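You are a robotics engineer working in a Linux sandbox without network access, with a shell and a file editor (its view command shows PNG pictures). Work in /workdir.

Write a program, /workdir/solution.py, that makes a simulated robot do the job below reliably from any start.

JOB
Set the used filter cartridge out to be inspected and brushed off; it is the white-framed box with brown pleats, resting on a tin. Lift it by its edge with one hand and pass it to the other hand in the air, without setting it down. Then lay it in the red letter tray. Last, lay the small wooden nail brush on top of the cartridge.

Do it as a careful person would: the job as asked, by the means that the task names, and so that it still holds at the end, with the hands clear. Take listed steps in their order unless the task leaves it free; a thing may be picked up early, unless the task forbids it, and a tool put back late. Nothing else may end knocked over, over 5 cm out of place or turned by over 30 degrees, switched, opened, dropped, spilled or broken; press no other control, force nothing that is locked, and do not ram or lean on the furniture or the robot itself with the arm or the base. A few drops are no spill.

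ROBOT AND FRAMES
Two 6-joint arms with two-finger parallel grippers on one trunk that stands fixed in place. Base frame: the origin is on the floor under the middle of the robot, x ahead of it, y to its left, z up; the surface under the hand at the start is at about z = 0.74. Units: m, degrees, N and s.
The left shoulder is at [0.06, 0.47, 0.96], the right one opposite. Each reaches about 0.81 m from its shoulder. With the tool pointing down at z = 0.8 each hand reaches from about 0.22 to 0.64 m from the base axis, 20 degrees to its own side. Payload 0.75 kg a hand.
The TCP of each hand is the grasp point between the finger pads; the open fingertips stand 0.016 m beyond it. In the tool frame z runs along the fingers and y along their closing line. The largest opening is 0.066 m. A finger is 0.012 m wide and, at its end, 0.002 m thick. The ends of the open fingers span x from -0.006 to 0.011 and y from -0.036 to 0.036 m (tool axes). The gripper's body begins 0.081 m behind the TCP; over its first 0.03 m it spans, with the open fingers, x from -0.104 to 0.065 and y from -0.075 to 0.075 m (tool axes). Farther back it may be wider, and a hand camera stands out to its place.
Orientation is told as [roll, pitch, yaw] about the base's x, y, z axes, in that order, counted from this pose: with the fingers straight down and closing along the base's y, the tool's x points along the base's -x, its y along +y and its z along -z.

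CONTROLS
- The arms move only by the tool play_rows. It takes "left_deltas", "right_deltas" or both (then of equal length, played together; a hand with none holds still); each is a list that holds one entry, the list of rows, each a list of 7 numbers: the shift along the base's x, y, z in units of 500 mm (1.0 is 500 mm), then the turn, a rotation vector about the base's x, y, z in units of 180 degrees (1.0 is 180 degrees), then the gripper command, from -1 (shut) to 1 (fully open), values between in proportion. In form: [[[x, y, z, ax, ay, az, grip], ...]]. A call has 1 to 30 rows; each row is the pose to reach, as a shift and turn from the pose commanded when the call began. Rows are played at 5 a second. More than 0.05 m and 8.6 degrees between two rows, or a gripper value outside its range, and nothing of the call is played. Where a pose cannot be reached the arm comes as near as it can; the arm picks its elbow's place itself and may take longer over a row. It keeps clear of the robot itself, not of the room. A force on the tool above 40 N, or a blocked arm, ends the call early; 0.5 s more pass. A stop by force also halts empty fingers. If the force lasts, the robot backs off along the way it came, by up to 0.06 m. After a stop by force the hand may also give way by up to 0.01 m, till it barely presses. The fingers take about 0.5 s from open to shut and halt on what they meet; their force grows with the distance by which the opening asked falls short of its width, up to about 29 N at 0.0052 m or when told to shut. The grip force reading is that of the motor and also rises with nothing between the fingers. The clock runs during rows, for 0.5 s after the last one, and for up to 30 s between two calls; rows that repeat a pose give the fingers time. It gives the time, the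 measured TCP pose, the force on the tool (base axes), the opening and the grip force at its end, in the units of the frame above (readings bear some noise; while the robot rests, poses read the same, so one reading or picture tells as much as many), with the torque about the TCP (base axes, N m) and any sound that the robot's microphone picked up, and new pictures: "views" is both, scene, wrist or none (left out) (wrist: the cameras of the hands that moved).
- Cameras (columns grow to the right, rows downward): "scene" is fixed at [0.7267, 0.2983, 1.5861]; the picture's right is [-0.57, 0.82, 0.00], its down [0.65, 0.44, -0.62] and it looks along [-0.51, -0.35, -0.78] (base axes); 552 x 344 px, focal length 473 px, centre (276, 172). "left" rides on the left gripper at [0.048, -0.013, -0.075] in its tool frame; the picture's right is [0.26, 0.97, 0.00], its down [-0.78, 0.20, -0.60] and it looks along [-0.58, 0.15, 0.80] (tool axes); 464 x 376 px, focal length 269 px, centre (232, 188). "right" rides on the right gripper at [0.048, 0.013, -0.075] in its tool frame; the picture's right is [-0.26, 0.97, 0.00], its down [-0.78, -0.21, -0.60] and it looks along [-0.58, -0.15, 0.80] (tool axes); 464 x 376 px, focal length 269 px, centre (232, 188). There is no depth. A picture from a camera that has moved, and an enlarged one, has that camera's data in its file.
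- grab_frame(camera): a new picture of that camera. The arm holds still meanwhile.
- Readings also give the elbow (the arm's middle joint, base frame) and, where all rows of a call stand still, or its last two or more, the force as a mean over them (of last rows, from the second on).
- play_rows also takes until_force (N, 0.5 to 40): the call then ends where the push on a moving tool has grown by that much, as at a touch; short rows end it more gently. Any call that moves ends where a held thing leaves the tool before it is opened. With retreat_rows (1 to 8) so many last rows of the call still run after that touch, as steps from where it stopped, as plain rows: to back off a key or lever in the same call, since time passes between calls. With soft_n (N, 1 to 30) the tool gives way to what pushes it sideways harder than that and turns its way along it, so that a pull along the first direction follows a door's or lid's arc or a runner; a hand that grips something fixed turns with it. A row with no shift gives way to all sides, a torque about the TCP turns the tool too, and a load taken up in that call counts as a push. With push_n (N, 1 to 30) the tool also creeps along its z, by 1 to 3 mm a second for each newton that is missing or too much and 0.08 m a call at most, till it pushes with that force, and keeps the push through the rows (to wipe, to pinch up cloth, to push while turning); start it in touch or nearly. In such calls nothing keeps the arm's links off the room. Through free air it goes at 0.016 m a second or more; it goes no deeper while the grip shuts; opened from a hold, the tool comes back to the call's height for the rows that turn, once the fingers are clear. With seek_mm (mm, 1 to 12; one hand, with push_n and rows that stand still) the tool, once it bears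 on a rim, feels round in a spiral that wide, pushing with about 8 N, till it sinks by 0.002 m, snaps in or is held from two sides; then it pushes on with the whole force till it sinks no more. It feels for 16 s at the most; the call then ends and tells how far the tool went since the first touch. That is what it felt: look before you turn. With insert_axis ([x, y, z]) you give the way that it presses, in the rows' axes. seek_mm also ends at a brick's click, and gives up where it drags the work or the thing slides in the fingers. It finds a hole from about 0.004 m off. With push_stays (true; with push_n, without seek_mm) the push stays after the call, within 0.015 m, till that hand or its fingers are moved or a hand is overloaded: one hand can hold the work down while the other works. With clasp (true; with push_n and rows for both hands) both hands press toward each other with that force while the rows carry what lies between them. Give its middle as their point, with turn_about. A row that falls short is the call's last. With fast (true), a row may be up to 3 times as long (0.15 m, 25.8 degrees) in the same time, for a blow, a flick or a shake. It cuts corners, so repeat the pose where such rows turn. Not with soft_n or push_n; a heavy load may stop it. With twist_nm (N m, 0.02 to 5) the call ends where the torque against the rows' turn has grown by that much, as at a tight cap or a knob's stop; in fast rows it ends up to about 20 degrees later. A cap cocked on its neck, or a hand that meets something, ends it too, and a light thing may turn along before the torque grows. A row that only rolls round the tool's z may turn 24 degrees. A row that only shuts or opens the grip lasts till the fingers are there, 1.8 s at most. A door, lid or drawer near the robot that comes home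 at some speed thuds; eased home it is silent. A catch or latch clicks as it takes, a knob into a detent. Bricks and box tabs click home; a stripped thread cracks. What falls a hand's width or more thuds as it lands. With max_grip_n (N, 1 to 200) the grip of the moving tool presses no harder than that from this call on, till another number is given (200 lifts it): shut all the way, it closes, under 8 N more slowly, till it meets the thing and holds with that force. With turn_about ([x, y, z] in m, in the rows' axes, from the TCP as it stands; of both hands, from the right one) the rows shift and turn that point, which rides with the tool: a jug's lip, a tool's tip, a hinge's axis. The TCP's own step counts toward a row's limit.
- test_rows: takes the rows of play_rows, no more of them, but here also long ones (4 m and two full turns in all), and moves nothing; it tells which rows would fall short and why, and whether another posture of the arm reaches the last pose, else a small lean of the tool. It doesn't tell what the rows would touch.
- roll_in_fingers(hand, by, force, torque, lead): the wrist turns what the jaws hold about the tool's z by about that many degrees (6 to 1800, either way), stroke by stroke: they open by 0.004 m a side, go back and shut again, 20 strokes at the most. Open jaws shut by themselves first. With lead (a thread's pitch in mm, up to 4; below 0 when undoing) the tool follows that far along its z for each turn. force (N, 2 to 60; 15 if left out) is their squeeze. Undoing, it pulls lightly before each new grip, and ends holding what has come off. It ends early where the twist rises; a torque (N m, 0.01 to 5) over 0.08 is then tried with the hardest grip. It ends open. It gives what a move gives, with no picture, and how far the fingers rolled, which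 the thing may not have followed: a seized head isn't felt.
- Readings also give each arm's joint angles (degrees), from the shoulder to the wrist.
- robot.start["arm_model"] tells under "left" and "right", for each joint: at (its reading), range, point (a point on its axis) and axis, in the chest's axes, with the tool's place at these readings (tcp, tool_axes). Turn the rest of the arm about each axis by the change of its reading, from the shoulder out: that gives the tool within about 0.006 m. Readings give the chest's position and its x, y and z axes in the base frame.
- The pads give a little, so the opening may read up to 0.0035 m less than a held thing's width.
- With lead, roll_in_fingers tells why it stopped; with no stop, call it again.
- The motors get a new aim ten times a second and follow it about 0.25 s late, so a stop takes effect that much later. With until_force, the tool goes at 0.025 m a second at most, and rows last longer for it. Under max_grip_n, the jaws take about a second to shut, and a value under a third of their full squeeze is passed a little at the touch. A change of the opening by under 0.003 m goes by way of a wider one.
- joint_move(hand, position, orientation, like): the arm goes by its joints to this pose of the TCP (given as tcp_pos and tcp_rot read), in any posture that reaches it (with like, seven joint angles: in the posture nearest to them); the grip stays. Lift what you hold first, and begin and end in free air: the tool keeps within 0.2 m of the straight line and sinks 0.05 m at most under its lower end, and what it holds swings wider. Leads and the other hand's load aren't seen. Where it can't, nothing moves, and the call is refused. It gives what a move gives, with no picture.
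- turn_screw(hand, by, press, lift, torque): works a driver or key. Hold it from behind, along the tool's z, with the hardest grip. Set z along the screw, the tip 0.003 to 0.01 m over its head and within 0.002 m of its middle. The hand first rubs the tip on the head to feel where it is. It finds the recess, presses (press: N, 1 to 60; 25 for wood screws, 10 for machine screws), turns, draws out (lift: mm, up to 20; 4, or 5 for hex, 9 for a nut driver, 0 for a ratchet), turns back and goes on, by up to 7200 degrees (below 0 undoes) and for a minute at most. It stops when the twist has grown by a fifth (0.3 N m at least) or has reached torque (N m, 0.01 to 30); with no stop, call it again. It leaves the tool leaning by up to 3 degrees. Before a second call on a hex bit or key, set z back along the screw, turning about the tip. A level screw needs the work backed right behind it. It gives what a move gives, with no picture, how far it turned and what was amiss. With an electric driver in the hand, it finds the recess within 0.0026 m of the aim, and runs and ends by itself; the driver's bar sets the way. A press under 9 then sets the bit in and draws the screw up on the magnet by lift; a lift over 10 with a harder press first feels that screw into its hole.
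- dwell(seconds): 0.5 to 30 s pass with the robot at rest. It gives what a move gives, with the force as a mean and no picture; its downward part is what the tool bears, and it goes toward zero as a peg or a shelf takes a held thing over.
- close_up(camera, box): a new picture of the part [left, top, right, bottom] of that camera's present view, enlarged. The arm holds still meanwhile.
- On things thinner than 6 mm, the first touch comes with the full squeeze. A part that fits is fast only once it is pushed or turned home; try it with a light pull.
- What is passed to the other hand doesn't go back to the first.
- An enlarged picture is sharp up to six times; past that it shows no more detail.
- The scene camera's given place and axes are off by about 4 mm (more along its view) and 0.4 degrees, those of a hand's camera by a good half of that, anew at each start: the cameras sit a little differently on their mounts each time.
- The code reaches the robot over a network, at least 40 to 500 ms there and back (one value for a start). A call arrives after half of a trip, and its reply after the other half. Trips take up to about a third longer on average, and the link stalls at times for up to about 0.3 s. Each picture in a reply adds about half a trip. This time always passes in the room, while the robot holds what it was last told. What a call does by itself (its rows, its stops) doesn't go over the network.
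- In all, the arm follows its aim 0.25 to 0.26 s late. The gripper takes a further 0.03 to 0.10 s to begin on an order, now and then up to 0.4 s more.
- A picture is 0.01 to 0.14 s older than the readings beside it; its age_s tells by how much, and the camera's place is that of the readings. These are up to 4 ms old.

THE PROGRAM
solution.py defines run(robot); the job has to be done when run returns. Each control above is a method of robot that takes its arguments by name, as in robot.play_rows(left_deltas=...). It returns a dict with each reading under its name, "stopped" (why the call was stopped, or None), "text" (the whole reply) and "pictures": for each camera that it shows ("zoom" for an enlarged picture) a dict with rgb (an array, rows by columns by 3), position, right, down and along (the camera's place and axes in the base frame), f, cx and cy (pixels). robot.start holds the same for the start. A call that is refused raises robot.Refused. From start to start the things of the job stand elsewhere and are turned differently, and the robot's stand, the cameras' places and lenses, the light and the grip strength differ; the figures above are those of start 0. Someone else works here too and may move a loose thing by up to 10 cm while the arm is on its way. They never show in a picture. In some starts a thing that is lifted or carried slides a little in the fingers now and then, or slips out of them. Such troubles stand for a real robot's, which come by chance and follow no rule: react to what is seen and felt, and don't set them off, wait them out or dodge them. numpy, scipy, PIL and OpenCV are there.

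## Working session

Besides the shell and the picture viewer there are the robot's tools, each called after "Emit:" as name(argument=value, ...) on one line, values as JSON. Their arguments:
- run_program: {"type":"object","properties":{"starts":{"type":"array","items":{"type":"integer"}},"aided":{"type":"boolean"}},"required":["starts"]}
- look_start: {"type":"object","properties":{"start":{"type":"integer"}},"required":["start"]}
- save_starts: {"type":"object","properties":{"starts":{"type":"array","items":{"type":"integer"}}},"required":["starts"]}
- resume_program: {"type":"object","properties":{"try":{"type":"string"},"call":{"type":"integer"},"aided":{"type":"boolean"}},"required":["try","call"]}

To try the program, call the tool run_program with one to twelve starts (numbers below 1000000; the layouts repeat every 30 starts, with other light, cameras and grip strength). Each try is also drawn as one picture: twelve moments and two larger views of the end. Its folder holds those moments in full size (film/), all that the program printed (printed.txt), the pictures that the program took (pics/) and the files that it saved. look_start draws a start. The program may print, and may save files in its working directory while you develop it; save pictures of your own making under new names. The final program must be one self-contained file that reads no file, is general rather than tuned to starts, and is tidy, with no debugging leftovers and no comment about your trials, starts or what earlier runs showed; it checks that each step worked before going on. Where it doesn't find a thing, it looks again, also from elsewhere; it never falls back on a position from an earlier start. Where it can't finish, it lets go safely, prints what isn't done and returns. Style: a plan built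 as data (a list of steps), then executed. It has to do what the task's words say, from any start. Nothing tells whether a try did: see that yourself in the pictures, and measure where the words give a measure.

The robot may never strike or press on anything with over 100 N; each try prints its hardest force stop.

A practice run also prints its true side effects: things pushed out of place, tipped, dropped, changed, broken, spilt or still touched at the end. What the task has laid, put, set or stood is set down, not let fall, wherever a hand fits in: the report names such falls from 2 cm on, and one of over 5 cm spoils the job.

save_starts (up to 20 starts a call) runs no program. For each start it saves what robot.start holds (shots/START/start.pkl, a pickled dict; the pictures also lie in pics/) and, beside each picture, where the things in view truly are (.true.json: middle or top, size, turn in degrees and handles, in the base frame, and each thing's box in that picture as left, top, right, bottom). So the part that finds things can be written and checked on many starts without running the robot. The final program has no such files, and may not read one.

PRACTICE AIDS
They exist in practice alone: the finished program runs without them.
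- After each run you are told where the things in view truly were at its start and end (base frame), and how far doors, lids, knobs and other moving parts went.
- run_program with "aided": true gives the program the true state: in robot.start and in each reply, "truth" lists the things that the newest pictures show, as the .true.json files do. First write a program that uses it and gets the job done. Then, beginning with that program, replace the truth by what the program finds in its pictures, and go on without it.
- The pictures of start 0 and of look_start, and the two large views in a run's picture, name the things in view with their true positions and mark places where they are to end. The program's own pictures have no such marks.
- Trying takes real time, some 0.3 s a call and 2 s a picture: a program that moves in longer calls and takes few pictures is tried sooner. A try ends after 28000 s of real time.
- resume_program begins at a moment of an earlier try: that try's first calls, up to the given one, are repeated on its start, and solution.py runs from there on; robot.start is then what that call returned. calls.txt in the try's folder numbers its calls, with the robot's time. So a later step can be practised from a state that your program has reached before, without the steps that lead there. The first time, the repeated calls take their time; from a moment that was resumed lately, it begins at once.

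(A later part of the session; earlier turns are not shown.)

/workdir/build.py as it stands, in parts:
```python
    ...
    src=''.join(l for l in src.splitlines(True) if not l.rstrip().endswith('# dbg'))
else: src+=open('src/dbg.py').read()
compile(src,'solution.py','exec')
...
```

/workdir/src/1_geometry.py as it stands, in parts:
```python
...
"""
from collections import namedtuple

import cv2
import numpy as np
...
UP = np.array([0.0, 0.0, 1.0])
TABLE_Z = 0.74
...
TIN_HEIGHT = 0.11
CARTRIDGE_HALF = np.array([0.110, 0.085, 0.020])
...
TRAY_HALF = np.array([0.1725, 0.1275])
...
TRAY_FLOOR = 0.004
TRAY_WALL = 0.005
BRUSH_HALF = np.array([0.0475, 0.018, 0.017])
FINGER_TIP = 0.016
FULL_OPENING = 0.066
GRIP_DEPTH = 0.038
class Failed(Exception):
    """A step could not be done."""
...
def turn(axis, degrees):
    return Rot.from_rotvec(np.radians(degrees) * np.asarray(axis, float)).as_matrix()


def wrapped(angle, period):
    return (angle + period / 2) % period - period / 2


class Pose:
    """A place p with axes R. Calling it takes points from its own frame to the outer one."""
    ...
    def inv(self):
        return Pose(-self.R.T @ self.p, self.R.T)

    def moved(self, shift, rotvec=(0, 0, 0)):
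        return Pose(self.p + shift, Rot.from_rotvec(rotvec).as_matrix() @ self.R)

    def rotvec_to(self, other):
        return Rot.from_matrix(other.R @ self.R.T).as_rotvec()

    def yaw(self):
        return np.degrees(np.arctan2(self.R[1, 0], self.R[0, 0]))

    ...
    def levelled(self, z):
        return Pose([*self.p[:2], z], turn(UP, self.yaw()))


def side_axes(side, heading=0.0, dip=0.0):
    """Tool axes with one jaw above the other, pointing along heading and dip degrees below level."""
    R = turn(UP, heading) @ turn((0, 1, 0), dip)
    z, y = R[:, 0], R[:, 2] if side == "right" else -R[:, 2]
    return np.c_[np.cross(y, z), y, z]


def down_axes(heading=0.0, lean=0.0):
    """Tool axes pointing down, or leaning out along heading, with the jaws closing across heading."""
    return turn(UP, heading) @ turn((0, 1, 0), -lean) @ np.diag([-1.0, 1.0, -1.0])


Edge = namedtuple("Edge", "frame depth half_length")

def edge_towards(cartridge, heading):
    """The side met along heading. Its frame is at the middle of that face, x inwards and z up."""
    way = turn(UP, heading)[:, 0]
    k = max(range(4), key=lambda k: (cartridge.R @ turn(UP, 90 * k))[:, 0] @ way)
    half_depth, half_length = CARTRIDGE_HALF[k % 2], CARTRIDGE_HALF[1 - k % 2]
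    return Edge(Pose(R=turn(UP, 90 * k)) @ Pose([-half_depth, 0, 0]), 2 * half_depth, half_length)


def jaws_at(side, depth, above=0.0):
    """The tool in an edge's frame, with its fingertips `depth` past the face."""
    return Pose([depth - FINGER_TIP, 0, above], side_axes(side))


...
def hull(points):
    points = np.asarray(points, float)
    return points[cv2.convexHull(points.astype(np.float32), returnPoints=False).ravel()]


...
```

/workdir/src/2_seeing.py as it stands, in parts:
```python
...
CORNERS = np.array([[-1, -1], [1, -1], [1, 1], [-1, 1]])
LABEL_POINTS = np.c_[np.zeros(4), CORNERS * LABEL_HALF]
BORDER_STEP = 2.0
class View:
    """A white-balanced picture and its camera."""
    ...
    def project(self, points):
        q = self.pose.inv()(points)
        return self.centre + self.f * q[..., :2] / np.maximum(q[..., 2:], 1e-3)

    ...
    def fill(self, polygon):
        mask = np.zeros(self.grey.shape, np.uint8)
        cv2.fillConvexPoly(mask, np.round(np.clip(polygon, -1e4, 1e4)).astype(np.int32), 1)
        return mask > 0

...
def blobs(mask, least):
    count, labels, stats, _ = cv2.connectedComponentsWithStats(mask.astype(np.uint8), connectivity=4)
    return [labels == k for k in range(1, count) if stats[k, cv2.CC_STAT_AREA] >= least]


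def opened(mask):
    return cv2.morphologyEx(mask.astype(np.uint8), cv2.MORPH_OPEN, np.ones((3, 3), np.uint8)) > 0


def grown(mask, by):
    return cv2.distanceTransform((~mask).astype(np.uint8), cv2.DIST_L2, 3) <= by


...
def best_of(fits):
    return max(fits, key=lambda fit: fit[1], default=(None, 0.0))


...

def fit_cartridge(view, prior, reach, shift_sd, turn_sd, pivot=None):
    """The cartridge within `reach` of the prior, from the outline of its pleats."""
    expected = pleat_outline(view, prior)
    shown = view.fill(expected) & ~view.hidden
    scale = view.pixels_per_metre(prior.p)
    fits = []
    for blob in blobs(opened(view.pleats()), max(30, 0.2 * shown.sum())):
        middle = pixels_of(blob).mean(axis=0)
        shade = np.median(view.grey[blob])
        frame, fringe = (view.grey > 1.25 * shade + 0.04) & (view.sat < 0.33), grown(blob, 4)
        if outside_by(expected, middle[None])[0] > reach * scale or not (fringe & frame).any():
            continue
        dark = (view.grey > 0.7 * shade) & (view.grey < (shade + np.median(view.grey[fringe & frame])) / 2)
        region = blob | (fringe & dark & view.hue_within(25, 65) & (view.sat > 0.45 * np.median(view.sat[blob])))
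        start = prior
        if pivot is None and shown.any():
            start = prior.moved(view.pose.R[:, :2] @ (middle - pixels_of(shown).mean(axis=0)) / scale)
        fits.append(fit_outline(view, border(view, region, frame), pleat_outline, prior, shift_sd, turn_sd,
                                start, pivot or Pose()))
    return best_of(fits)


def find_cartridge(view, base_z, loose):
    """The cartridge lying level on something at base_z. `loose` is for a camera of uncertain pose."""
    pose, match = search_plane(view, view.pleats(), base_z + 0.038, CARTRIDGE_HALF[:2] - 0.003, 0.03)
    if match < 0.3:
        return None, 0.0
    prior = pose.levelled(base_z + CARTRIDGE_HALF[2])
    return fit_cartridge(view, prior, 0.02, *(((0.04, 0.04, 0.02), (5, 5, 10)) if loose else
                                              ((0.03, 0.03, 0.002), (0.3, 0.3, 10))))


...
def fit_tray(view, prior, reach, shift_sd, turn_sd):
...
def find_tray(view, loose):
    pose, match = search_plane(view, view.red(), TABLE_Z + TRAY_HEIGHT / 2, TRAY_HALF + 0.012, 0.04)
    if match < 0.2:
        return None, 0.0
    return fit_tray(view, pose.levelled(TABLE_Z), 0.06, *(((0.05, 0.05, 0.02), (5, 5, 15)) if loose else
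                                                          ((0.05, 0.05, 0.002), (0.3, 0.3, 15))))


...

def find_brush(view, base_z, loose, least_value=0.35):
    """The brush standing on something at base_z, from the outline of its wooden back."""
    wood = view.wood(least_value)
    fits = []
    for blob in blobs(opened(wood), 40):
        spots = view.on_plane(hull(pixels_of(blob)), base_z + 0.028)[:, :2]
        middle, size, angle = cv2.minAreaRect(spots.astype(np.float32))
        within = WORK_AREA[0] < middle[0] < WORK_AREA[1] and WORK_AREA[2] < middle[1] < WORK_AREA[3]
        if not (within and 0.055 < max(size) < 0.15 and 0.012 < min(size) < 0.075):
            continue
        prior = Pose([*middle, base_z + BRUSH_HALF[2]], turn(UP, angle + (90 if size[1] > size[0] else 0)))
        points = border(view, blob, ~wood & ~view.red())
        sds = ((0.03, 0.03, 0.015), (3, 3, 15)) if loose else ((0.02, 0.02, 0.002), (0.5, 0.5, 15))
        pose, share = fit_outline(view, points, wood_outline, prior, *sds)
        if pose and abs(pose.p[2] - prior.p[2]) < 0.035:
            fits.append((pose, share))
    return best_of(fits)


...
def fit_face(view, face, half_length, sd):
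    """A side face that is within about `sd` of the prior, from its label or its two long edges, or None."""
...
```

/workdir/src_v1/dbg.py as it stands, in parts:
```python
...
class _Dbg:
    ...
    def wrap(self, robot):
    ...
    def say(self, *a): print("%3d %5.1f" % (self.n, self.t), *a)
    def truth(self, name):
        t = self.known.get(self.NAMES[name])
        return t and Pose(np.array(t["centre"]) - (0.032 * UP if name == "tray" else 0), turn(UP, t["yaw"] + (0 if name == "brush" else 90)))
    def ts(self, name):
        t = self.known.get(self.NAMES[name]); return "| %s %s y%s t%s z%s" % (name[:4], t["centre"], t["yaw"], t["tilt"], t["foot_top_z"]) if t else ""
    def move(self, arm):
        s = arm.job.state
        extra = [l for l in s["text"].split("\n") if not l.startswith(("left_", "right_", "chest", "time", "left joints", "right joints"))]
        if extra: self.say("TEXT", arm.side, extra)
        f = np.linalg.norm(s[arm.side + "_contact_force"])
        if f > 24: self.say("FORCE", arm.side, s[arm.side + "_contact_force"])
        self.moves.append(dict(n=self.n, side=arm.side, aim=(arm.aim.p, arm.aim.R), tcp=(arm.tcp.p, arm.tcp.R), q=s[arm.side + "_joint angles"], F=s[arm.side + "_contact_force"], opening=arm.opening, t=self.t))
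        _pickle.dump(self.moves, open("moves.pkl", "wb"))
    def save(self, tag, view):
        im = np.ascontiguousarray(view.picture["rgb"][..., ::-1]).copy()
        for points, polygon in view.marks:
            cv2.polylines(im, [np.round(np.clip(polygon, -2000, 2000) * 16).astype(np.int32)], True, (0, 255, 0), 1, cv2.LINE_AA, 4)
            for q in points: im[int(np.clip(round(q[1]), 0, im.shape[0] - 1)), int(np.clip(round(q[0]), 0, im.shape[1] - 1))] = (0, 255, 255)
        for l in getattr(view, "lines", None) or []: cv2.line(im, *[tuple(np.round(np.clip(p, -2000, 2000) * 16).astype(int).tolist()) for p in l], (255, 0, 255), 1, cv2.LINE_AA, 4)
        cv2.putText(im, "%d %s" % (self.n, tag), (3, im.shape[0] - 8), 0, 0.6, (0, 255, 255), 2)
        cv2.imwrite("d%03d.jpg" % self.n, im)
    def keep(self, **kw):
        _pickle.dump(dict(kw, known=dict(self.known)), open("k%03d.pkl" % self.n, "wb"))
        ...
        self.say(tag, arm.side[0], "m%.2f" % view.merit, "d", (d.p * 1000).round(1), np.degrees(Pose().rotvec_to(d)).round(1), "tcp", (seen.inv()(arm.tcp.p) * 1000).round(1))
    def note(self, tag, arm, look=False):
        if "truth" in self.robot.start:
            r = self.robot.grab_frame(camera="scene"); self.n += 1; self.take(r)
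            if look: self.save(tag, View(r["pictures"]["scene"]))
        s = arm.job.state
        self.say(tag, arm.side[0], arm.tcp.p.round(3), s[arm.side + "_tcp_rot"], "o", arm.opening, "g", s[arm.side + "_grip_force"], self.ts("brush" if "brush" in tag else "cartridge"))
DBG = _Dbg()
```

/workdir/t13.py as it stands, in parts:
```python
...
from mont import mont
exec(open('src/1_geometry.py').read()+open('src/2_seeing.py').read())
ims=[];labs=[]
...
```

```bash
cd /workdir && cat > src/3_moving.py <<'E'


# ---------------------------------------------------------------- moving

WRIST = (0.0, 0.0, -0.2)
WRIST_REACH = 0.57
# Half of the band in which friction holds the waist, the shoulder and the elbow still.
DEAD_BAND = np.radians([0.15, 0.9, 0.45])


class Arm:
    def __init__(self, job, side):
        self.job, self.side = job, side
        self.aim, self.grip, self.slack = self.tcp, 1.0, np.zeros(3)
        self.camera = self.tcp.inv() @ View(job.state["pictures"][side]).pose
        self.shoulder = np.add(job.state["chest position"], job.state["arm_model"][side]["point"][1])
        self.put_back = None  # where what the hand holds can be set down again

    @property
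    def tcp(self):
        R = Rot.from_euler("xyz", self.job.state[self.side + "_tcp_rot"], degrees=True).as_matrix()
        return Pose(self.job.state[self.side + "_tcp_pos"], R @ down_axes())

    @property
    def opening(self):
        return self.job.state[self.side + "_opening"]

    def holds(self, width):
        return self.grip < 0 and abs(self.opening - width) < 0.007

    def hinges(self):
        """Axes of the waist, the shoulder and the elbow, and a point on each."""
        across = np.cross(UP, self.tcp(WRIST) - self.shoulder)
        across /= np.linalg.norm(across)
        return np.array([UP, across, across]), np.array([self.shoulder] * 2 + [self.job.state[self.side + "_elbow"]])

    def joint_turns(self, start, end):
        axes, points = self.hinges()
        return np.linalg.lstsq(np.cross(axes, self.tcp(WRIST) - points).T, end(WRIST) - start(WRIST), rcond=None)[0]

    def play(self, *poses, grip=None, step=0.035, turn_step=7.0, rest=1, **stops):
        """Command a path through the poses, the grip changing evenly along it. False if it was cut short."""
        path, last = [], self.aim
        for pose in poses:
            shift, rotvec = pose.p - last.p, last.rotvec_to(pose)
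            n = int(np.ceil(max(1, np.linalg.norm(shift) / step, np.degrees(np.linalg.norm(rotvec)) / turn_step)))
            path += [last.moved(shift * k / n, rotvec * k / n) for k in range(1, n + 1)]
            last = pose
        grips = np.linspace(self.grip, self.grip if grip is None else grip, len(path) + 1)[1:]
        todo = list(zip(path, grips)) + [(last, grips[-1])] * rest
        while todo:
            batch, todo = todo[:30], todo[30:]
            rows = [[*((pose.p - self.aim.p) / 0.5), *(self.aim.rotvec_to(pose) / np.pi), g] for pose, g in batch]
            self.job.state = self.job.robot.play_rows(**{self.side + "_deltas": [np.array(rows).tolist()]}, **stops)
            for pose, self.grip in batch:
                self.slack = np.clip(self.slack + self.joint_turns(self.aim, pose), -DEAD_BAND, DEAD_BAND)
                self.aim = pose
            DBG.move(self)  # dbg
            if self.job.state["stopped"] or "out of reach" in self.job.state["text"]:
                self.aim, self.slack = self.tcp, np.zeros(3)
                return False
        return True

    def steer(self, *poses, **how):
        """Like play, but allowing for how the soft joints trail their command, and stick where they turn back."""
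        tcp, (axes, points) = self.tcp, self.hinges()
        need = self.joint_turns(tcp, poses[0])
        extra = np.where(np.abs(need) > 0.003, np.sign(need) * DEAD_BAND - self.slack, 0.0)
        lag = self.aim.p - tcp.p + extra @ np.cross(axes, tcp.p - points), tcp.rotvec_to(self.aim) + extra @ axes
        return self.play(*[pose.moved(*lag) for pose in (tcp, *poses)], **how)

    def reach(self, pose, within=0.002, tries=3, **how):
        """Steer until the readings are at the pose. Only for free air: against a thing it would press ever harder."""
        for _ in range(tries):
            if not self.steer(pose, **how):
                return False
            if np.linalg.norm(self.tcp.p - pose.p) < within:
                break
        return True

    def set_opening(self, opening, rows=1, rest=3):
        self.play(*[self.aim] * rows, grip=2 * opening / FULL_OPENING - 1, rest=rest)

    def draw_back(self, by):
        self.steer(self.tcp @ Pose([0, 0, -by]), step=0.02)

    def rise(self, by):
        self.steer(self.tcp.moved(by * UP), step=0.02)

    def aim_camera(self, point, axes, distance, off_centre=(0.0, 0.1)):
        """Go where the camera has the point at that distance, so many focal lengths right of and below centre."""
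        ray = np.array([*off_centre, 1.0])
        self.steer(Pose(point - axes @ self.camera(distance * ray / np.linalg.norm(ray)), axes))

    def view(self):
        return View(self.job.picture(self.side), self.side if self.grip > 0.9 else None)

    def axes_over(self, point):
        """Tool axes that reach down to the point, leaning out no more than they must."""
        x, y, _ = point - self.shoulder
        lean = np.degrees(np.arcsin(np.clip((np.hypot(x, y) - WRIST_REACH) / -WRIST[2], 0, 0.6)))
        return np.degrees(np.arctan2(y, x)), lean
E
cat > src/4_job.py <<'E'


# ---------------------------------------------------------------- finding the things

class Job:
    """The robot, its latest readings and what is known of the things."""

    def __init__(self, robot):
        self.robot, self.state = robot, robot.start
        self.left, self.right = Arm(self, "left"), Arm(self, "right")
        self.cartridge = self.tray = self.edge = self.watch = self.lane = None

    def picture(self, camera):
        return self.robot.grab_frame(camera=camera)["pictures"][camera]

    def search(self, name, finder, arm, spots):
        """Look for a thing in the scene picture, then with the hand's camera over each spot in turn."""
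        for spot in [None, *spots, None]:
            if spot:
                arm.aim_camera(np.array([*spot, 0.8]), down_axes(), 0.42)
            view = arm.view() if spot else View(self.picture("scene"))
            pose, share = finder(view, loose=bool(spot))
            DBG.see("find " + name, view, pose, share, name)  # dbg
            if share > 0.45:
                return pose
        raise Failed("the %s was not found" % name)


def locate_tray(job):
    job.tray = job.search("tray", find_tray, job.right, [(0.47, -0.15), (0.5, 0.0), (0.47, -0.3)]).levelled(TABLE_Z)


def locate_cartridge(job):
    base = TABLE_Z + TIN_HEIGHT
    pose = job.search("cartridge", partial(find_cartridge, base_z=base), job.left, [(0.45, 0.15), (0.5, 0.32), (0.45, 0)])
    job.cartridge = pose.levelled(base + CARTRIDGE_HALF[2])


# ---------------------------------------------------------------- taking and passing the cartridge

def check_hold(arm):
    if not arm.holds(2 * CARTRIDGE_HALF[2]):
        raise Failed("the cartridge slipped out of the %s hand" % arm.side)


def stand_off(arm, cartridge, further=0.0):
    """Go where the hand's camera has the whole cartridge before it."""
    axes = side_axes(arm.side, 120 if arm.side == "right" else -120, 35 + 150 * further)
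    arm.aim_camera(cartridge.p, axes, 0.3 + further)


def line_up(arm, face, edge):
    """From a little above, where the pleats show how the cartridge leans, line the tool up with the face."""
    stance = jaws_at(arm.side, -0.065, 0.048)
    for _ in range(3):
        arm.reach(face @ stance, within=0.008, tries=2, step=0.025)
        view = arm.view()
        seen = fit_face(view, face, edge.half_length, 0.018)
        DBG.face("line up", view, face, seen, arm, edge)  # dbg
        if seen is None:
            return None
        face, share = seen, 0.0
        if face.inv()(view.pose.p)[2] > 0.04:
            whole, share = fit_cartridge(view, face @ edge.frame.inv(), 0.02, (0.002, 0.02, 0.001), (1, 6, 3), edge.frame)
        if share > 0.3:
            lean = face.inv() @ whole @ edge.frame
            face = face @ Pose([0, lean.p[1], 0], lean.R)
        DBG.face("lean %.2f" % share, view, seen, face, arm, edge)  # dbg
        if share > 0.3 and np.linalg.norm((face @ stance).p - arm.tcp.p) < 0.025:
            break
    return face


def slide_on(arm, face, edge, must_see):
    """Slide the open jaws over the edge in stages, centring them on it at each."""
    for depth in (-0.025, 0.01, GRIP_DEPTH):
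        for _ in range(3):
            if not arm.reach(face @ jaws_at(arm.side, depth), within=0.003, tries=2, step=0.012):
                return False
            view = arm.view()
            seen = fit_face(view, face, edge.half_length, 0.006)
            DBG.face("slide %.3f" % depth, view, face, seen, arm, edge)  # dbg
            if seen is None and must_see and depth < 0:
                return False
            face = seen or face
            ahead, aside, above = face.inv()(arm.tcp.p) - jaws_at(arm.side, depth).p
            if abs(ahead) < 0.008 and abs(aside) < 0.015 and abs(above) < 0.004:
                break
    return True


def take_by_edge(arm, cartridge, heading):
    """Shut the arm's jaws on the edge that it meets along heading; returns that edge."""
    for attempt in range(4):
        if attempt:
            stand_off(arm, cartridge, 0.03 * (attempt - 1))
        view = arm.view()
        seen, share = fit_cartridge(view, cartridge, 0.12, 0.05, 8)
        DBG.see("look", view, seen, share, "cartridge", prior=cartridge)  # dbg
        if share < 0.4:
            continue
        cartridge = Pose([*seen.p[:2], (seen.p[2] + cartridge.p[2]) / 2], seen.R)
        edge = edge_towards(cartridge, heading)
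        face = line_up(arm, cartridge @ edge.frame, edge)
        if face is None:
            continue
        if slide_on(arm, face, edge, must_see=attempt == 0):
            arm.set_opening(0)
            DBG.note("shut", arm)  # dbg
            if arm.holds(2 * CARTRIDGE_HALF[2]):
                return edge
            arm.set_opening(FULL_OPENING)
        arm.draw_back(0.08)
    raise Failed("the %s hand could not take the cartridge by its edge" % arm.side)


def lift_cartridge(job):
    left = job.left
    stand_off(left, job.cartridge)
    job.edge = take_by_edge(left, job.cartridge, -90)
    left.put_back = left.tcp
    left.rise(0.11)
    DBG.note("lifted", left)  # dbg
    check_hold(left)


def pass_cartridge(job):
    left, right, edge = job.left, job.right, job.edge
    # The right hand takes the side that lets it lay the cartridge lengthwise in the tray.
    opposite = (abs(wrapped(job.tray.yaw(), 180)) > 45) == edge.short
    middle, heading = ([0.38, 0.0, 0.97], 90) if opposite else ([0.27, 0.0, 0.99], 135)
    face = Pose(middle, turn(UP, -heading)) @ Pose([-edge.depth / 2, 0, 0])
    cartridge = face @ edge.frame.inv()
    stand_off(right, cartridge)
    left.reach(face @ jaws_at("left", GRIP_DEPTH), within=0.008, tries=2, step=0.025)
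    DBG.note("offered", left)  # dbg
    check_hold(left)
    job.edge = take_by_edge(right, cartridge, heading)
    left.set_opening(FULL_OPENING)
    left.put_back = None
    left.draw_back(0.09)
    DBG.note("passed", right)  # dbg
    check_hold(right)
    left.steer(Pose([0.33, 0.28, 1.06], side_axes("left", -120, 45)))


# ---------------------------------------------------------------- laying it in the tray

class Watch:
    """The left hand's camera, held still beside the tray and squared up on it."""

    WAYS = [(-120, 45), (-135, 45), (-110, 60)]

    def __init__(self, arm, tray, way):
        self.arm, self.tray, self.squared = arm, tray, Pose()
        arm.aim_camera(tray.p + 0.04 * UP, side_axes("left", *way), 0.48, (-0.08, 0.2))
        view = arm.view()
        seen, share = find_tray(view, loose=True)
        DBG.see("watch tray", view, seen, share, "tray")  # dbg
        self.sees_tray = share > 0.5 and seen.tilt() < 12
        if self.sees_tray:
            self.tray = seen.levelled(TABLE_Z)
            self.squared = self.tray @ seen.inv()

    def view(self):
        view = self.arm.view()
        view.pose = self.squared @ view.pose
        return view

    def sight(self, expected):
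        """The cartridge, or None, and whether the tray is still where it was."""
        view = self.view()
        cartridge, share = fit_cartridge(view, expected, 0.1, 0.03, 6)
        if share < 0.4 or np.linalg.norm(expected.rotvec_to(cartridge)) > np.radians(35):
            cartridge = None
        else:
            view.hidden = view.hidden | grown(view.fill(hull(view.project(cartridge(CARTRIDGE_POINTS)))), 2)
        tray, tray_share = fit_tray(view, self.tray, 0.1, (0.03, 0.03, 0.0003), (0.05, 0.05, 5))
        DBG.rel("watch %.2f" % tray_share, view, tray, cartridge, share, expected)  # dbg
        still = tray_share > 0.25 and np.linalg.norm(tray.p - self.tray.p) < 0.015
        return cartridge, still


class Lane:
    """The right tool's way into the tray, along one of the tray's axes.

    The gripper is too tall to reach the tray's floor level, so the cartridge comes in tilted and is
    stood on its far edge. Then the jaws open, and the near edge rides down on the lower finger.
    """

    NEAR_HEIGHT, FAR_GAP = 0.093, 0.03

    def __init__(self, tray, edge, depth):
        self.edge, self.depth = edge, depth
        self.error = np.zeros(3), np.zeros(3)  # shift and turn from where the tool is seen to where it is read
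        heading = wrapped(tray.yaw() - (90 if edge.short else 0), 180) + 90
        far = TRAY_HALF[0 if edge.short else 1] - TRAY_WALL - self.FAR_GAP
        near = far - np.sqrt(edge.depth ** 2 - self.NEAR_HEIGHT ** 2)
        self.frame = Pose(tray.p + TRAY_FLOOR * UP, turn(UP, heading)) @ Pose([near, 0, 0])

    def tilt(self, height):
        return np.degrees(np.arcsin(height / self.edge.depth))

    def face(self, height):
        """The held face, with the far edge on the floor and the near edge at `height`."""
        return self.frame @ Pose(height * UP, turn((0, 1, 0), self.tilt(height))) @ Pose(CARTRIDGE_HALF[2] * UP)

    def gripping(self, lift, back=0.0):
        tool = self.face(self.NEAR_HEIGHT) @ jaws_at("right", self.depth)
        return tool.moved(lift * UP - back * self.frame.R[:, 0])

    def propping(self, height, dip, under):
        """The open tool, its lower finger reaching `under` past the near edge."""
        return self.frame @ Pose(height * UP, side_axes("right", 0, dip)) @ Pose([0, FULL_OPENING / 2, under - FINGER_TIP])

    def as_read(self, tool):
        return tool.moved(*self.error)


def grip_depth(arm, edge, depth):
    """How far the fingertips now reach past the held edge."""
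    view = arm.view()
    face = arm.tcp @ jaws_at(arm.side, depth).inv()
    seen = fit_face(view, face, edge.half_length, 0.006)
    DBG.face("in hand", view, face, seen, arm, edge)  # dbg
    return depth if seen is None else seen.inv()(arm.tcp.p)[0] + FINGER_TIP


def descend(job, blind):
    """Lower the cartridge by stages onto its far edge. False if it or the tray is not seen where it belongs."""
    right, lane = job.right, job.lane
    lifts, sighted = [0.13, 0.085, 0.03], blind
    for looks in range(8):
        right.reach(lane.as_read(lane.gripping(lifts[0])), within=0.004, tries=2, step=0.015, turn_step=4)
        check_hold(right)
        if looks == 0 or len(lifts) == 1:
            lane.depth = grip_depth(right, lane.edge, lane.depth)
        hold = lane.edge.frame @ jaws_at("right", lane.depth)
        tool = right.tcp.moved(-lane.error[0], -lane.error[1])
        cartridge, still = job.watch.sight(tool @ hold.inv())
        if not (still and (cartridge or sighted or looks == 0) or blind):
            return False
        if cartridge:
            tool, sighted = cartridge @ hold, True
            lane.error = right.tcp.p - tool.p, tool.rotvec_to(right.tcp)
        goal = lane.gripping(lifts[0])
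        on_course = np.linalg.norm(goal.p - tool.p) < 0.012 and np.linalg.norm(tool.rotvec_to(goal)) < 0.08
        if on_course or looks == 0 or looks >= 5:
            lifts.pop(0)
        if not lifts:
            break
    right.steer(lane.as_read(lane.gripping(-0.002)), step=0.008)
    return True


def stand_in_tray(job):
    right, depth = job.right, GRIP_DEPTH
    ways = Watch.WAYS + Watch.WAYS[:1]
    for tries_left, way in zip(range(len(ways))[::-1], ways):
        right.steer(Lane(job.tray, job.edge, depth).gripping(0.19, 0.1), step=0.025, turn_step=5)
        check_hold(right)
        job.watch = Watch(job.left, job.tray, way)
        job.tray = job.watch.tray
        job.lane = Lane(job.tray, job.edge, depth)
        if (job.watch.sees_tray or not tries_left) and descend(job, blind=not tries_left):
            DBG.note("stood", right)  # dbg
            return
        depth = job.lane.depth
        right.rise(max(0.0, job.lane.gripping(0.15).p[2] - right.tcp.p[2]))


def ease_down(job):
    right, lane = job.right, job.lane
    high, low, under = lane.NEAR_HEIGHT - 0.017, 0.046, 0.013
    dip = lane.tilt(low) + 31
    right.set_opening(FULL_OPENING, rows=5, rest=1)
    DBG.note("open", right)  # dbg
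    tool = lane.propping(high, dip, lane.depth - 0.003)
    right.steer(lane.as_read(tool), step=0.006, turn_step=3)

    view, face = right.view(), right.tcp @ tool.inv() @ lane.face(high - 0.007)
    seen = fit_face(view, face, lane.edge.half_length, 0.008)
    DBG.face("propped", view, face, seen, right, lane.edge)  # dbg
    reaching = FINGER_TIP - (right.tcp.inv() @ (seen or face))(-CARTRIDGE_HALF[2] * UP)[2]
    DBG.say("edge in tool", (right.tcp.inv() @ (seen or face))(-CARTRIDGE_HALF[2] * UP), "reaching", reaching)  # dbg
    DBG.note("steep", right)  # dbg
    drawn = right.tcp @ Pose([0, 0, under - reaching])
    right.steer(drawn, step=0.006)
    DBG.note("drawn", right)  # dbg
    right.steer(drawn.moved((low - high) * UP), step=0.006)
    DBG.note("low", right, True)  # dbg
    out = right.tcp.moved(0.007 * UP) @ Pose([0, 0, -0.03])
    right.steer(out, step=0.005)
    right.steer(out.moved(0.13 * UP) @ Pose([0, 0, -0.04]), step=0.025)


def check_in_tray(job):
    base = TABLE_Z + TRAY_FLOOR
    view = job.watch.view()
    cartridge, share = find_cartridge(view, base, loose=True)
    tray, tray_share = find_tray(view, loose=False)
    DBG.rel("laid %.2f" % tray_share, view, tray, cartridge, share, job.tray)  # dbg
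    if min(share, tray_share) < 0.4:
        raise Failed("the cartridge is not seen in the tray")
    corners = (tray.inv() @ cartridge)(CARTRIDGE_POINTS)
    if cartridge.tilt() > 9 or (np.abs(corners[:, :2]) > TRAY_HALF + 0.01).any():
        raise Failed("the cartridge does not lie flat in the tray")
    job.tray, job.cartridge = tray.levelled(TABLE_Z), cartridge.levelled(base + CARTRIDGE_HALF[2])


# ---------------------------------------------------------------- the brush

BRUSH_GRIP = 0.011  # the TCP above the brush's middle: the pads are on its wooden back


def over(cartridge, point, margin=0.0):
    return (np.abs(cartridge.inv()(point)[:2]) < CARTRIDGE_HALF[:2] - margin).all()


def find_loose_brush(view, loose, cartridge):
    """The brush on the table or on the cartridge."""
    fits = []
    for base, on_top in ((TABLE_Z, False), (cartridge.p[2] + CARTRIDGE_HALF[2], True)):
        pose, share = find_brush(view, base, loose)
        if pose and over(cartridge, pose.p) == on_top:
            fits.append((pose.levelled(base + BRUSH_HALF[2]), share))
    return best_of(fits)


def survey_cartridge(job, heading, lean):
    """The cartridge as the empty right hand finds it, and the brush if that is on it."""
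    right = job.right
    for attempt in range(3):
        right.aim_camera(job.cartridge.p, down_axes(heading - 25 * attempt, lean / 2), 0.32 + 0.04 * attempt, (0.0, 0.0))
        view = right.view()
        seen, share = fit_cartridge(view, job.cartridge, 0.12, 0.04, 6)
        DBG.see("survey", view, seen, share, "cartridge", prior=job.cartridge)  # dbg
        if share > 0.4:
            # The cartridge lies level, so any lean that it shows is the hand's own.
            level = Pose(right.tcp.p, turn(UP, seen.yaw()) @ seen.R.T) @ Pose(-right.tcp.p)
            view.pose, seen = level @ view.pose, level @ seen
            brush, share = find_brush(view, seen.p[2] + CARTRIDGE_HALF[2], loose=False)
            DBG.see("on top", view, brush, share, "brush")  # dbg
            DBG.say("levelled", seen.p)  # dbg
            return seen, brush if share > 0.4 and over(seen, brush.p) else None
    raise Failed("the cartridge is no longer seen in the tray")


def take_brush(job, lean):
    """Pick the brush up from above, looking at it again at each height. False if that did not work."""
    right = job.right
    brush = job.search("brush", partial(find_loose_brush, cartridge=job.cartridge), right,
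                       [(0.42, -0.37), (0.52, -0.45), (0.3, -0.4), (0.45, -0.15)])
    heading = wrapped(brush.yaw() - 10, 180) + 10

    def grasp():
        return Pose(brush.p + BRUSH_GRIP * UP, down_axes(heading + wrapped(brush.yaw() - heading, 180), lean))

    right.steer(grasp().moved(0.15 * UP))
    for height in (0.09, 0.045, 0.0):
        if not height:
            right.set_opening(0.054, rest=1)
        right.reach(grasp().moved(height * UP), within=0.003, tries=2 if height else 1, step=0.015)
        view = right.view()
        seen, share = find_brush(view, brush.p[2] - BRUSH_HALF[2], loose=True)
        DBG.see("brush %.2f" % height, view, seen, share, "brush", right)  # dbg
        if share < 0.3 or np.linalg.norm(seen.p[:2] - brush.p[:2]) > (0.045 if height else 0.014):
            break
        brush = seen
    else:
        right.set_opening(0)
        if right.holds(2 * BRUSH_HALF[1]):
            right.put_back = right.tcp
            right.rise(0.1)
            DBG.note("brush up", right)  # dbg
            return True
        right.set_opening(0.054)
    right.rise(0.15)
    right.set_opening(FULL_OPENING, rest=1)
    return False


def set_down(arm, pose):
    """Lower what the hand holds till it bears, near the pose, and let go of it."""
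    arm.reach(pose.moved(0.014 * UP), within=0.004, tries=2, step=0.015)
    arm.steer(pose.moved(-0.012 * UP), step=0.004, until_force=9)
    DBG.note("brush down", arm)  # dbg
    arm.set_opening(FULL_OPENING, rows=3, rest=1)
    arm.put_back = None
    arm.draw_back(0.09)


def lay_brush(job):
    right = job.right
    laid = False
    for _ in range(7):
        heading, lean = right.axes_over(job.cartridge.p)
        cartridge, brush = survey_cartridge(job, heading, lean)
        if laid and brush and over(cartridge, brush.p, 0.025):
            return
        watched = job.cartridge
        spot = cartridge.p + (CARTRIDGE_HALF[2] + BRUSH_HALF[2] + BRUSH_GRIP) * UP
        spot -= turn(UP, heading)[:, 0] * min(0.002 * lean, 0.035)
        heading, lean = right.axes_over(spot)
        laid = take_brush(job, lean)
        if not laid:
            continue
        view = job.watch.view()
        seen, share = find_cartridge(view, TABLE_Z + TRAY_FLOOR, loose=False)
        DBG.see("still", view, seen, share, "cartridge")  # dbg
        if share > 0.4:
            job.cartridge = seen.levelled(watched.p[2])
        pose = Pose(spot + job.cartridge.p - watched.p, down_axes(heading, lean))
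        laid = right.steer(pose.moved(0.06 * UP), step=0.025) and right.holds(2 * BRUSH_HALF[1])
        if right.holds(2 * BRUSH_HALF[1]):
            set_down(right, pose)
            laid = True
        else:
            right.put_back = None
            right.set_opening(FULL_OPENING, rest=1)
            right.rise(0.1)
    raise Failed("the brush could not be laid on the cartridge")


# ---------------------------------------------------------------- the plan

def clear_hands(job):
    """Set down whatever is still held, and raise both hands clear of the work."""
    for arm, side in ((job.right, -1), (job.left, 1)):
        if arm.put_back and arm.opening > 0.02:
            arm.steer(arm.put_back.moved(0.1 * UP), step=0.02)
            set_down(arm, arm.put_back)
        arm.steer(Pose([*arm.tcp.p[:2], max(arm.tcp.p[2], 1.02)], arm.tcp.R), Pose([0.3, side * 0.27, 1.06], arm.tcp.R))


Step = namedtuple("Step", "name action")

PLAN = [
    Step("find the tray", locate_tray),
    Step("find the cartridge", locate_cartridge),
    Step("lift the cartridge by its edge with the left hand", lift_cartridge),
    Step("pass the cartridge to the right hand", pass_cartridge),
    Step("stand the cartridge on its far edge in the tray", stand_in_tray),
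    Step("ease its near edge down", ease_down),
    Step("check that it lies in the tray", check_in_tray),
    Step("lay the brush on the cartridge", lay_brush),
]


def run(robot):
    robot = DBG.wrap(robot)  # dbg
    job = Job(robot)
    for k, step in enumerate(PLAN):
        try:
            step.action(job)
        except (Failed, robot.Refused) as reason:
            print("Stopped: %s. Not done: %s." % (reason, "; ".join(rest.name for rest in PLAN[k:])))
            break
    else:
        print("Done.")
    clear_hands(job)
E
python3 - <<'E'
g=open('src/1_geometry.py').read()
g=g.replace("from collections import namedtuple\n","from collections import namedtuple\nfrom functools import partial\n")
g=g.replace('namedtuple("Edge", "frame depth half_length")','namedtuple("Edge", "frame depth half_length short")')
g=g.replace("2 * half_depth, half_length)","2 * half_depth, half_length, k % 2 == 0)")
open('src/1_geometry.py','w').write(g)
s=open('src/2_seeing.py').read()
s=s.replace("LABEL_POINTS =","CARTRIDGE_POINTS = np.array([(*corner, z) for corner in CORNERS for z in (-1, 1)]) * CARTRIDGE_HALF\nLABEL_POINTS =")
s=s.replace('''def find_brush(view, base_z, loose, least_value=0.35):
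    """The brush standing on something at base_z, from the outline of its wooden back."""
    wood = view.wood(least_value)
    fits = []
    for blob in blobs(opened(wood), 40):
''','''def find_brush(view, base_z, loose):
    """The brush standing on something at base_z, from the outline of its wooden back."""
    fits = []
    # The brighter masks part the wood from pleats behind it.
    for wood, blob in [(wood, blob) for wood in map(view.wood, (0.35, 0.48, 0.6)) for blob in blobs(opened(wood), 40)]:
''')
open('src/2_seeing.py','w').write(s)
d=open('src/dbg.py').read()
a=d.index("    def keep("); b=d.index("    def note(")
d=d[:a]+'''    def keep(self, view, **kw):
        pic = dict(view.picture); pic["rgb"] = cv2.imencode(".png", pic["rgb"])[1]
        _pickle.dump(dict(kw, known=dict(self.known), pic=pic, pose=(view.pose.p, view.pose.R)), open("k%03d_%s.pkl" % (self.n, kw["tag"].split()[0]), "wb"))
    def see(self, tag, view, pose, share, name, arm=None, prior=None):
        self.save(tag, view); T = self.truth(name); self.keep(view, tag=tag, prior=prior and (prior.p, prior.R), result=pose and (pose.p, pose.R), fingers=bool(view.hidden.any()))
        if pose is None: return self.say(tag, "none", self.ts(name))
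        self.say(tag, "p", pose.p.round(3), "yaw %.0f tilt %.0f share %.2f" % (pose.yaw(), pose.tilt(), share), "err %s" % ((pose.p - T.p) * 1000).round() if T else "", "in tool %s" % (arm.tcp.inv()(pose.p) * 1000).round() if arm else "")
    def rel(self, tag, view, tray, cart, share, prior):
        self.save(tag, view); self.keep(view, tag=tag, prior=(prior.p, prior.R))
        if tray is None or cart is None: return self.say(tag, "none %.2f" % share)
        r = tray.inv() @ cart; T, C = self.truth("tray"), self.truth("cartridge"); more = ""
        if T and C:
            T = T @ Pose(R=turn(UP, 180 * round((tray.yaw() - T.yaw()) / 180))); more = "err %s" % ((r.p - T.inv()(C.p)) * 1000).round()
        self.say(tag, "tray", tray.p[:2].round(3), "rel", (r.p * 1000).round(), "yaw %.1f tilt %.1f share %.2f" % (wrapped(r.yaw(), 180), r.tilt(), share), more, self.ts("cartridge"))
    def face(self, tag, view, face, seen, arm, edge):
        self.save(tag, view)
        if not tag.startswith("lean"): self.keep(view, tag=tag, face=(face.p, face.R), side=arm.side, tcp=(arm.tcp.p, arm.tcp.R), fingers=bool(view.hidden.any()), half=edge.half_length)
        if seen is None: return self.say(tag, arm.side[0], "none %.2f" % view.merit)
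        d = face.inv() @ seen
        self.say(tag, arm.side[0], "m%.2f" % view.merit, "d", (d.p * 1000).round(1), np.degrees(Pose().rotvec_to(d)).round(1), "tcp", (seen.inv()(arm.tcp.p) * 1000).round(1))
'''+d[b:]
d=d.replace('''self.ts("brush" if "brush" in tag else "cartridge"))''','''self.ts("brush" if "brush" in tag else "cartridge"), (self.known.get("letter tray") or {}).get("centre", ""))''')
open('src/dbg.py','w').write(d)
E
python3 build.py && python3 t5.py | head -50
```

```text
0 0.88 0.94 [  2. -11.   0.]   -1 0.83 | none 1.2
1 0.73 0.67 [13. 18. -0.]    3 0.47 | [  2. -32.   5.]   -4 0.66 1.1
2 0.62 0.90 [-6.  4. -0.]   -2 0.98 | [ -1.  16. -10.]    0 1.01 1.2
3 0.98 0.68 [4. 4. 0.]   -3 1.04 | [35.  3. -4.]    1 1.00 1.4
4 0.59 0.84 [ 3. -0. -0.]    2 0.86 | [ -8.   1. -21.]    0 0.80 1.2
5 0.97 0.76 [-2. 13. -0.]    3 0.98 | [ 10.   4. -25.]   -1 0.86 1.8
6 0.85 0.81 [5. 6. 0.]   -0 1.03 | [-20.  -0. -13.]   -4 1.00 1.1
7 0.95 0.77 [-10.  -3.  -0.]   -0 1.00 | [  3. -11. -26.]    2 1.00 1.3
8 0.57 0.73 [-9.  2. -0.]    2 0.98 | none 1.1
9 0.72 0.81 [ 2. -0. -0.]   -1 1.00 | [ -1. -20. -13.]   -3 0.89 1.0
10 0.97 0.82 [-1.  4.  0.]   -4 1.02 | [11. -3.  4.]    4 1.01 1.2
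11 0.89 0.54 [-0. -5. -0.]   -4 0.74 | [ 14. -21. -11.]   -1 0.80 1.2
12 0.75 0.84 [ 2.  3. -0.]   -0 0.98 | [-11. -20. -28.]   -0 0.59 1.1
13 0.96 0.82 [-9. 10. -0.]   -1 1.00 | [ -3. -10.  -8.]   -2 0.77 1.1
14 0.74 0.75 [13.  6. -0.]    4 1.00 | none 1.1
15 0.95 0.84 [-1.  5.  0.]   -1 1.01 | none 1.0
16 0.63 0.81 [ 7. -2. -0.]   -0 0.99 | [12. 14. -5.]   -1 0.74 1.2
17 0.86 0.83 [-10.   3.  -0.]    0 0.99 | [-14.  12. -19.]   -3 0.83 1.3
18 0.92 0.82 [ 0.  6. -0.]    1 0.98 | [-5. -2. 23.]   -1 0.66 1.1
19 0.57 0.83 [  5. -10.  -0.]   -1 0.98 | [ 20. -30.  -2.]    2 1.01 1.1
20 0.57 0.72 [ 3. 12. -0.]   -2 0.96 | [ 17. -18. -15.]   -0 1.02 1.1
21 0.72 0.65 [ 7. 12.  0.]    3 0.99 | none 1.2
22 0.82 0.69 [  2. -19.  -0.]    7 0.71 | [  3. -10. -11.]    0 0.97 1.2
23 0.94 0.77 [-3.  2. -0.]    2 0.99 | [20.  1.  6.]    3 0.57 1.2
24 0.86 0.84 [-0.  6.  0.]    0 1.01 | none 1.2
25 0.87 0.83 [ -1. -10.   0.]    2 1.02 | [  2. -20. -13.]    4 0.83 1.2
26 0.61 0.86 [-8. 10. -0.]   -2 0.92 | none 1.0
27 0.92 0.68 [ 4.  4. -0.]    1 0.99 | [-29. -13.  -2.]  -50 0.27 1.1
28 0.79 0.67 [-2.  1. -0.]    4 0.99 | none 1.2
29 0.94 0.85 [9. 3. 0.]   -3 1.03 | [  9. -11.  -8.]   -3 0.78 1.2
30 0.87 0.75 [1. 4. 0.]   -2 1.02 | [ 22. -12.  -1.]    7 0.72 1.1
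31 0.00 0.68 [4. 2. 0.]    1 1.02 | [ 331. -189.   -0.]  -15 0.24 1.0
32 0.59 0.62 [10.  2. -0.]    3 1.00 | none 1.0
33 0.76 0.68 [12. 11.  0.]   -3 1.02 | [ 40.  -2. -25.]    0 1.01 1.3
34 0.57 0.83 [ 1. -0. -0.]   -1 0.99 | [ -6.  -2. -20.]    1 0.82 1.1
35 0.87 0.82 [11.  2.  0.]    1 1.01 | [  5.   3. -14.]   -1 0.87 1.1
36 0.98 0.73 [ 5. -8.  0.]   -0 0.89 | [-19.   6.  -5.]   -1 1.00 1.0
37 0.71 0.77 [ 0. -7. -0.]    1 0.98 | [ -5.  -1. -12.]    2 1.00 1.2
38 0.54 0.34 [ 3. 33. -0.]    1 0.82 | [-36. -22. -15.]    4 1.01 1.1
39 0.91 0.64 [ 6. -8.  0.]    3 0.99 | [  2. -21. -10.]   -2 1.01 1.2
```

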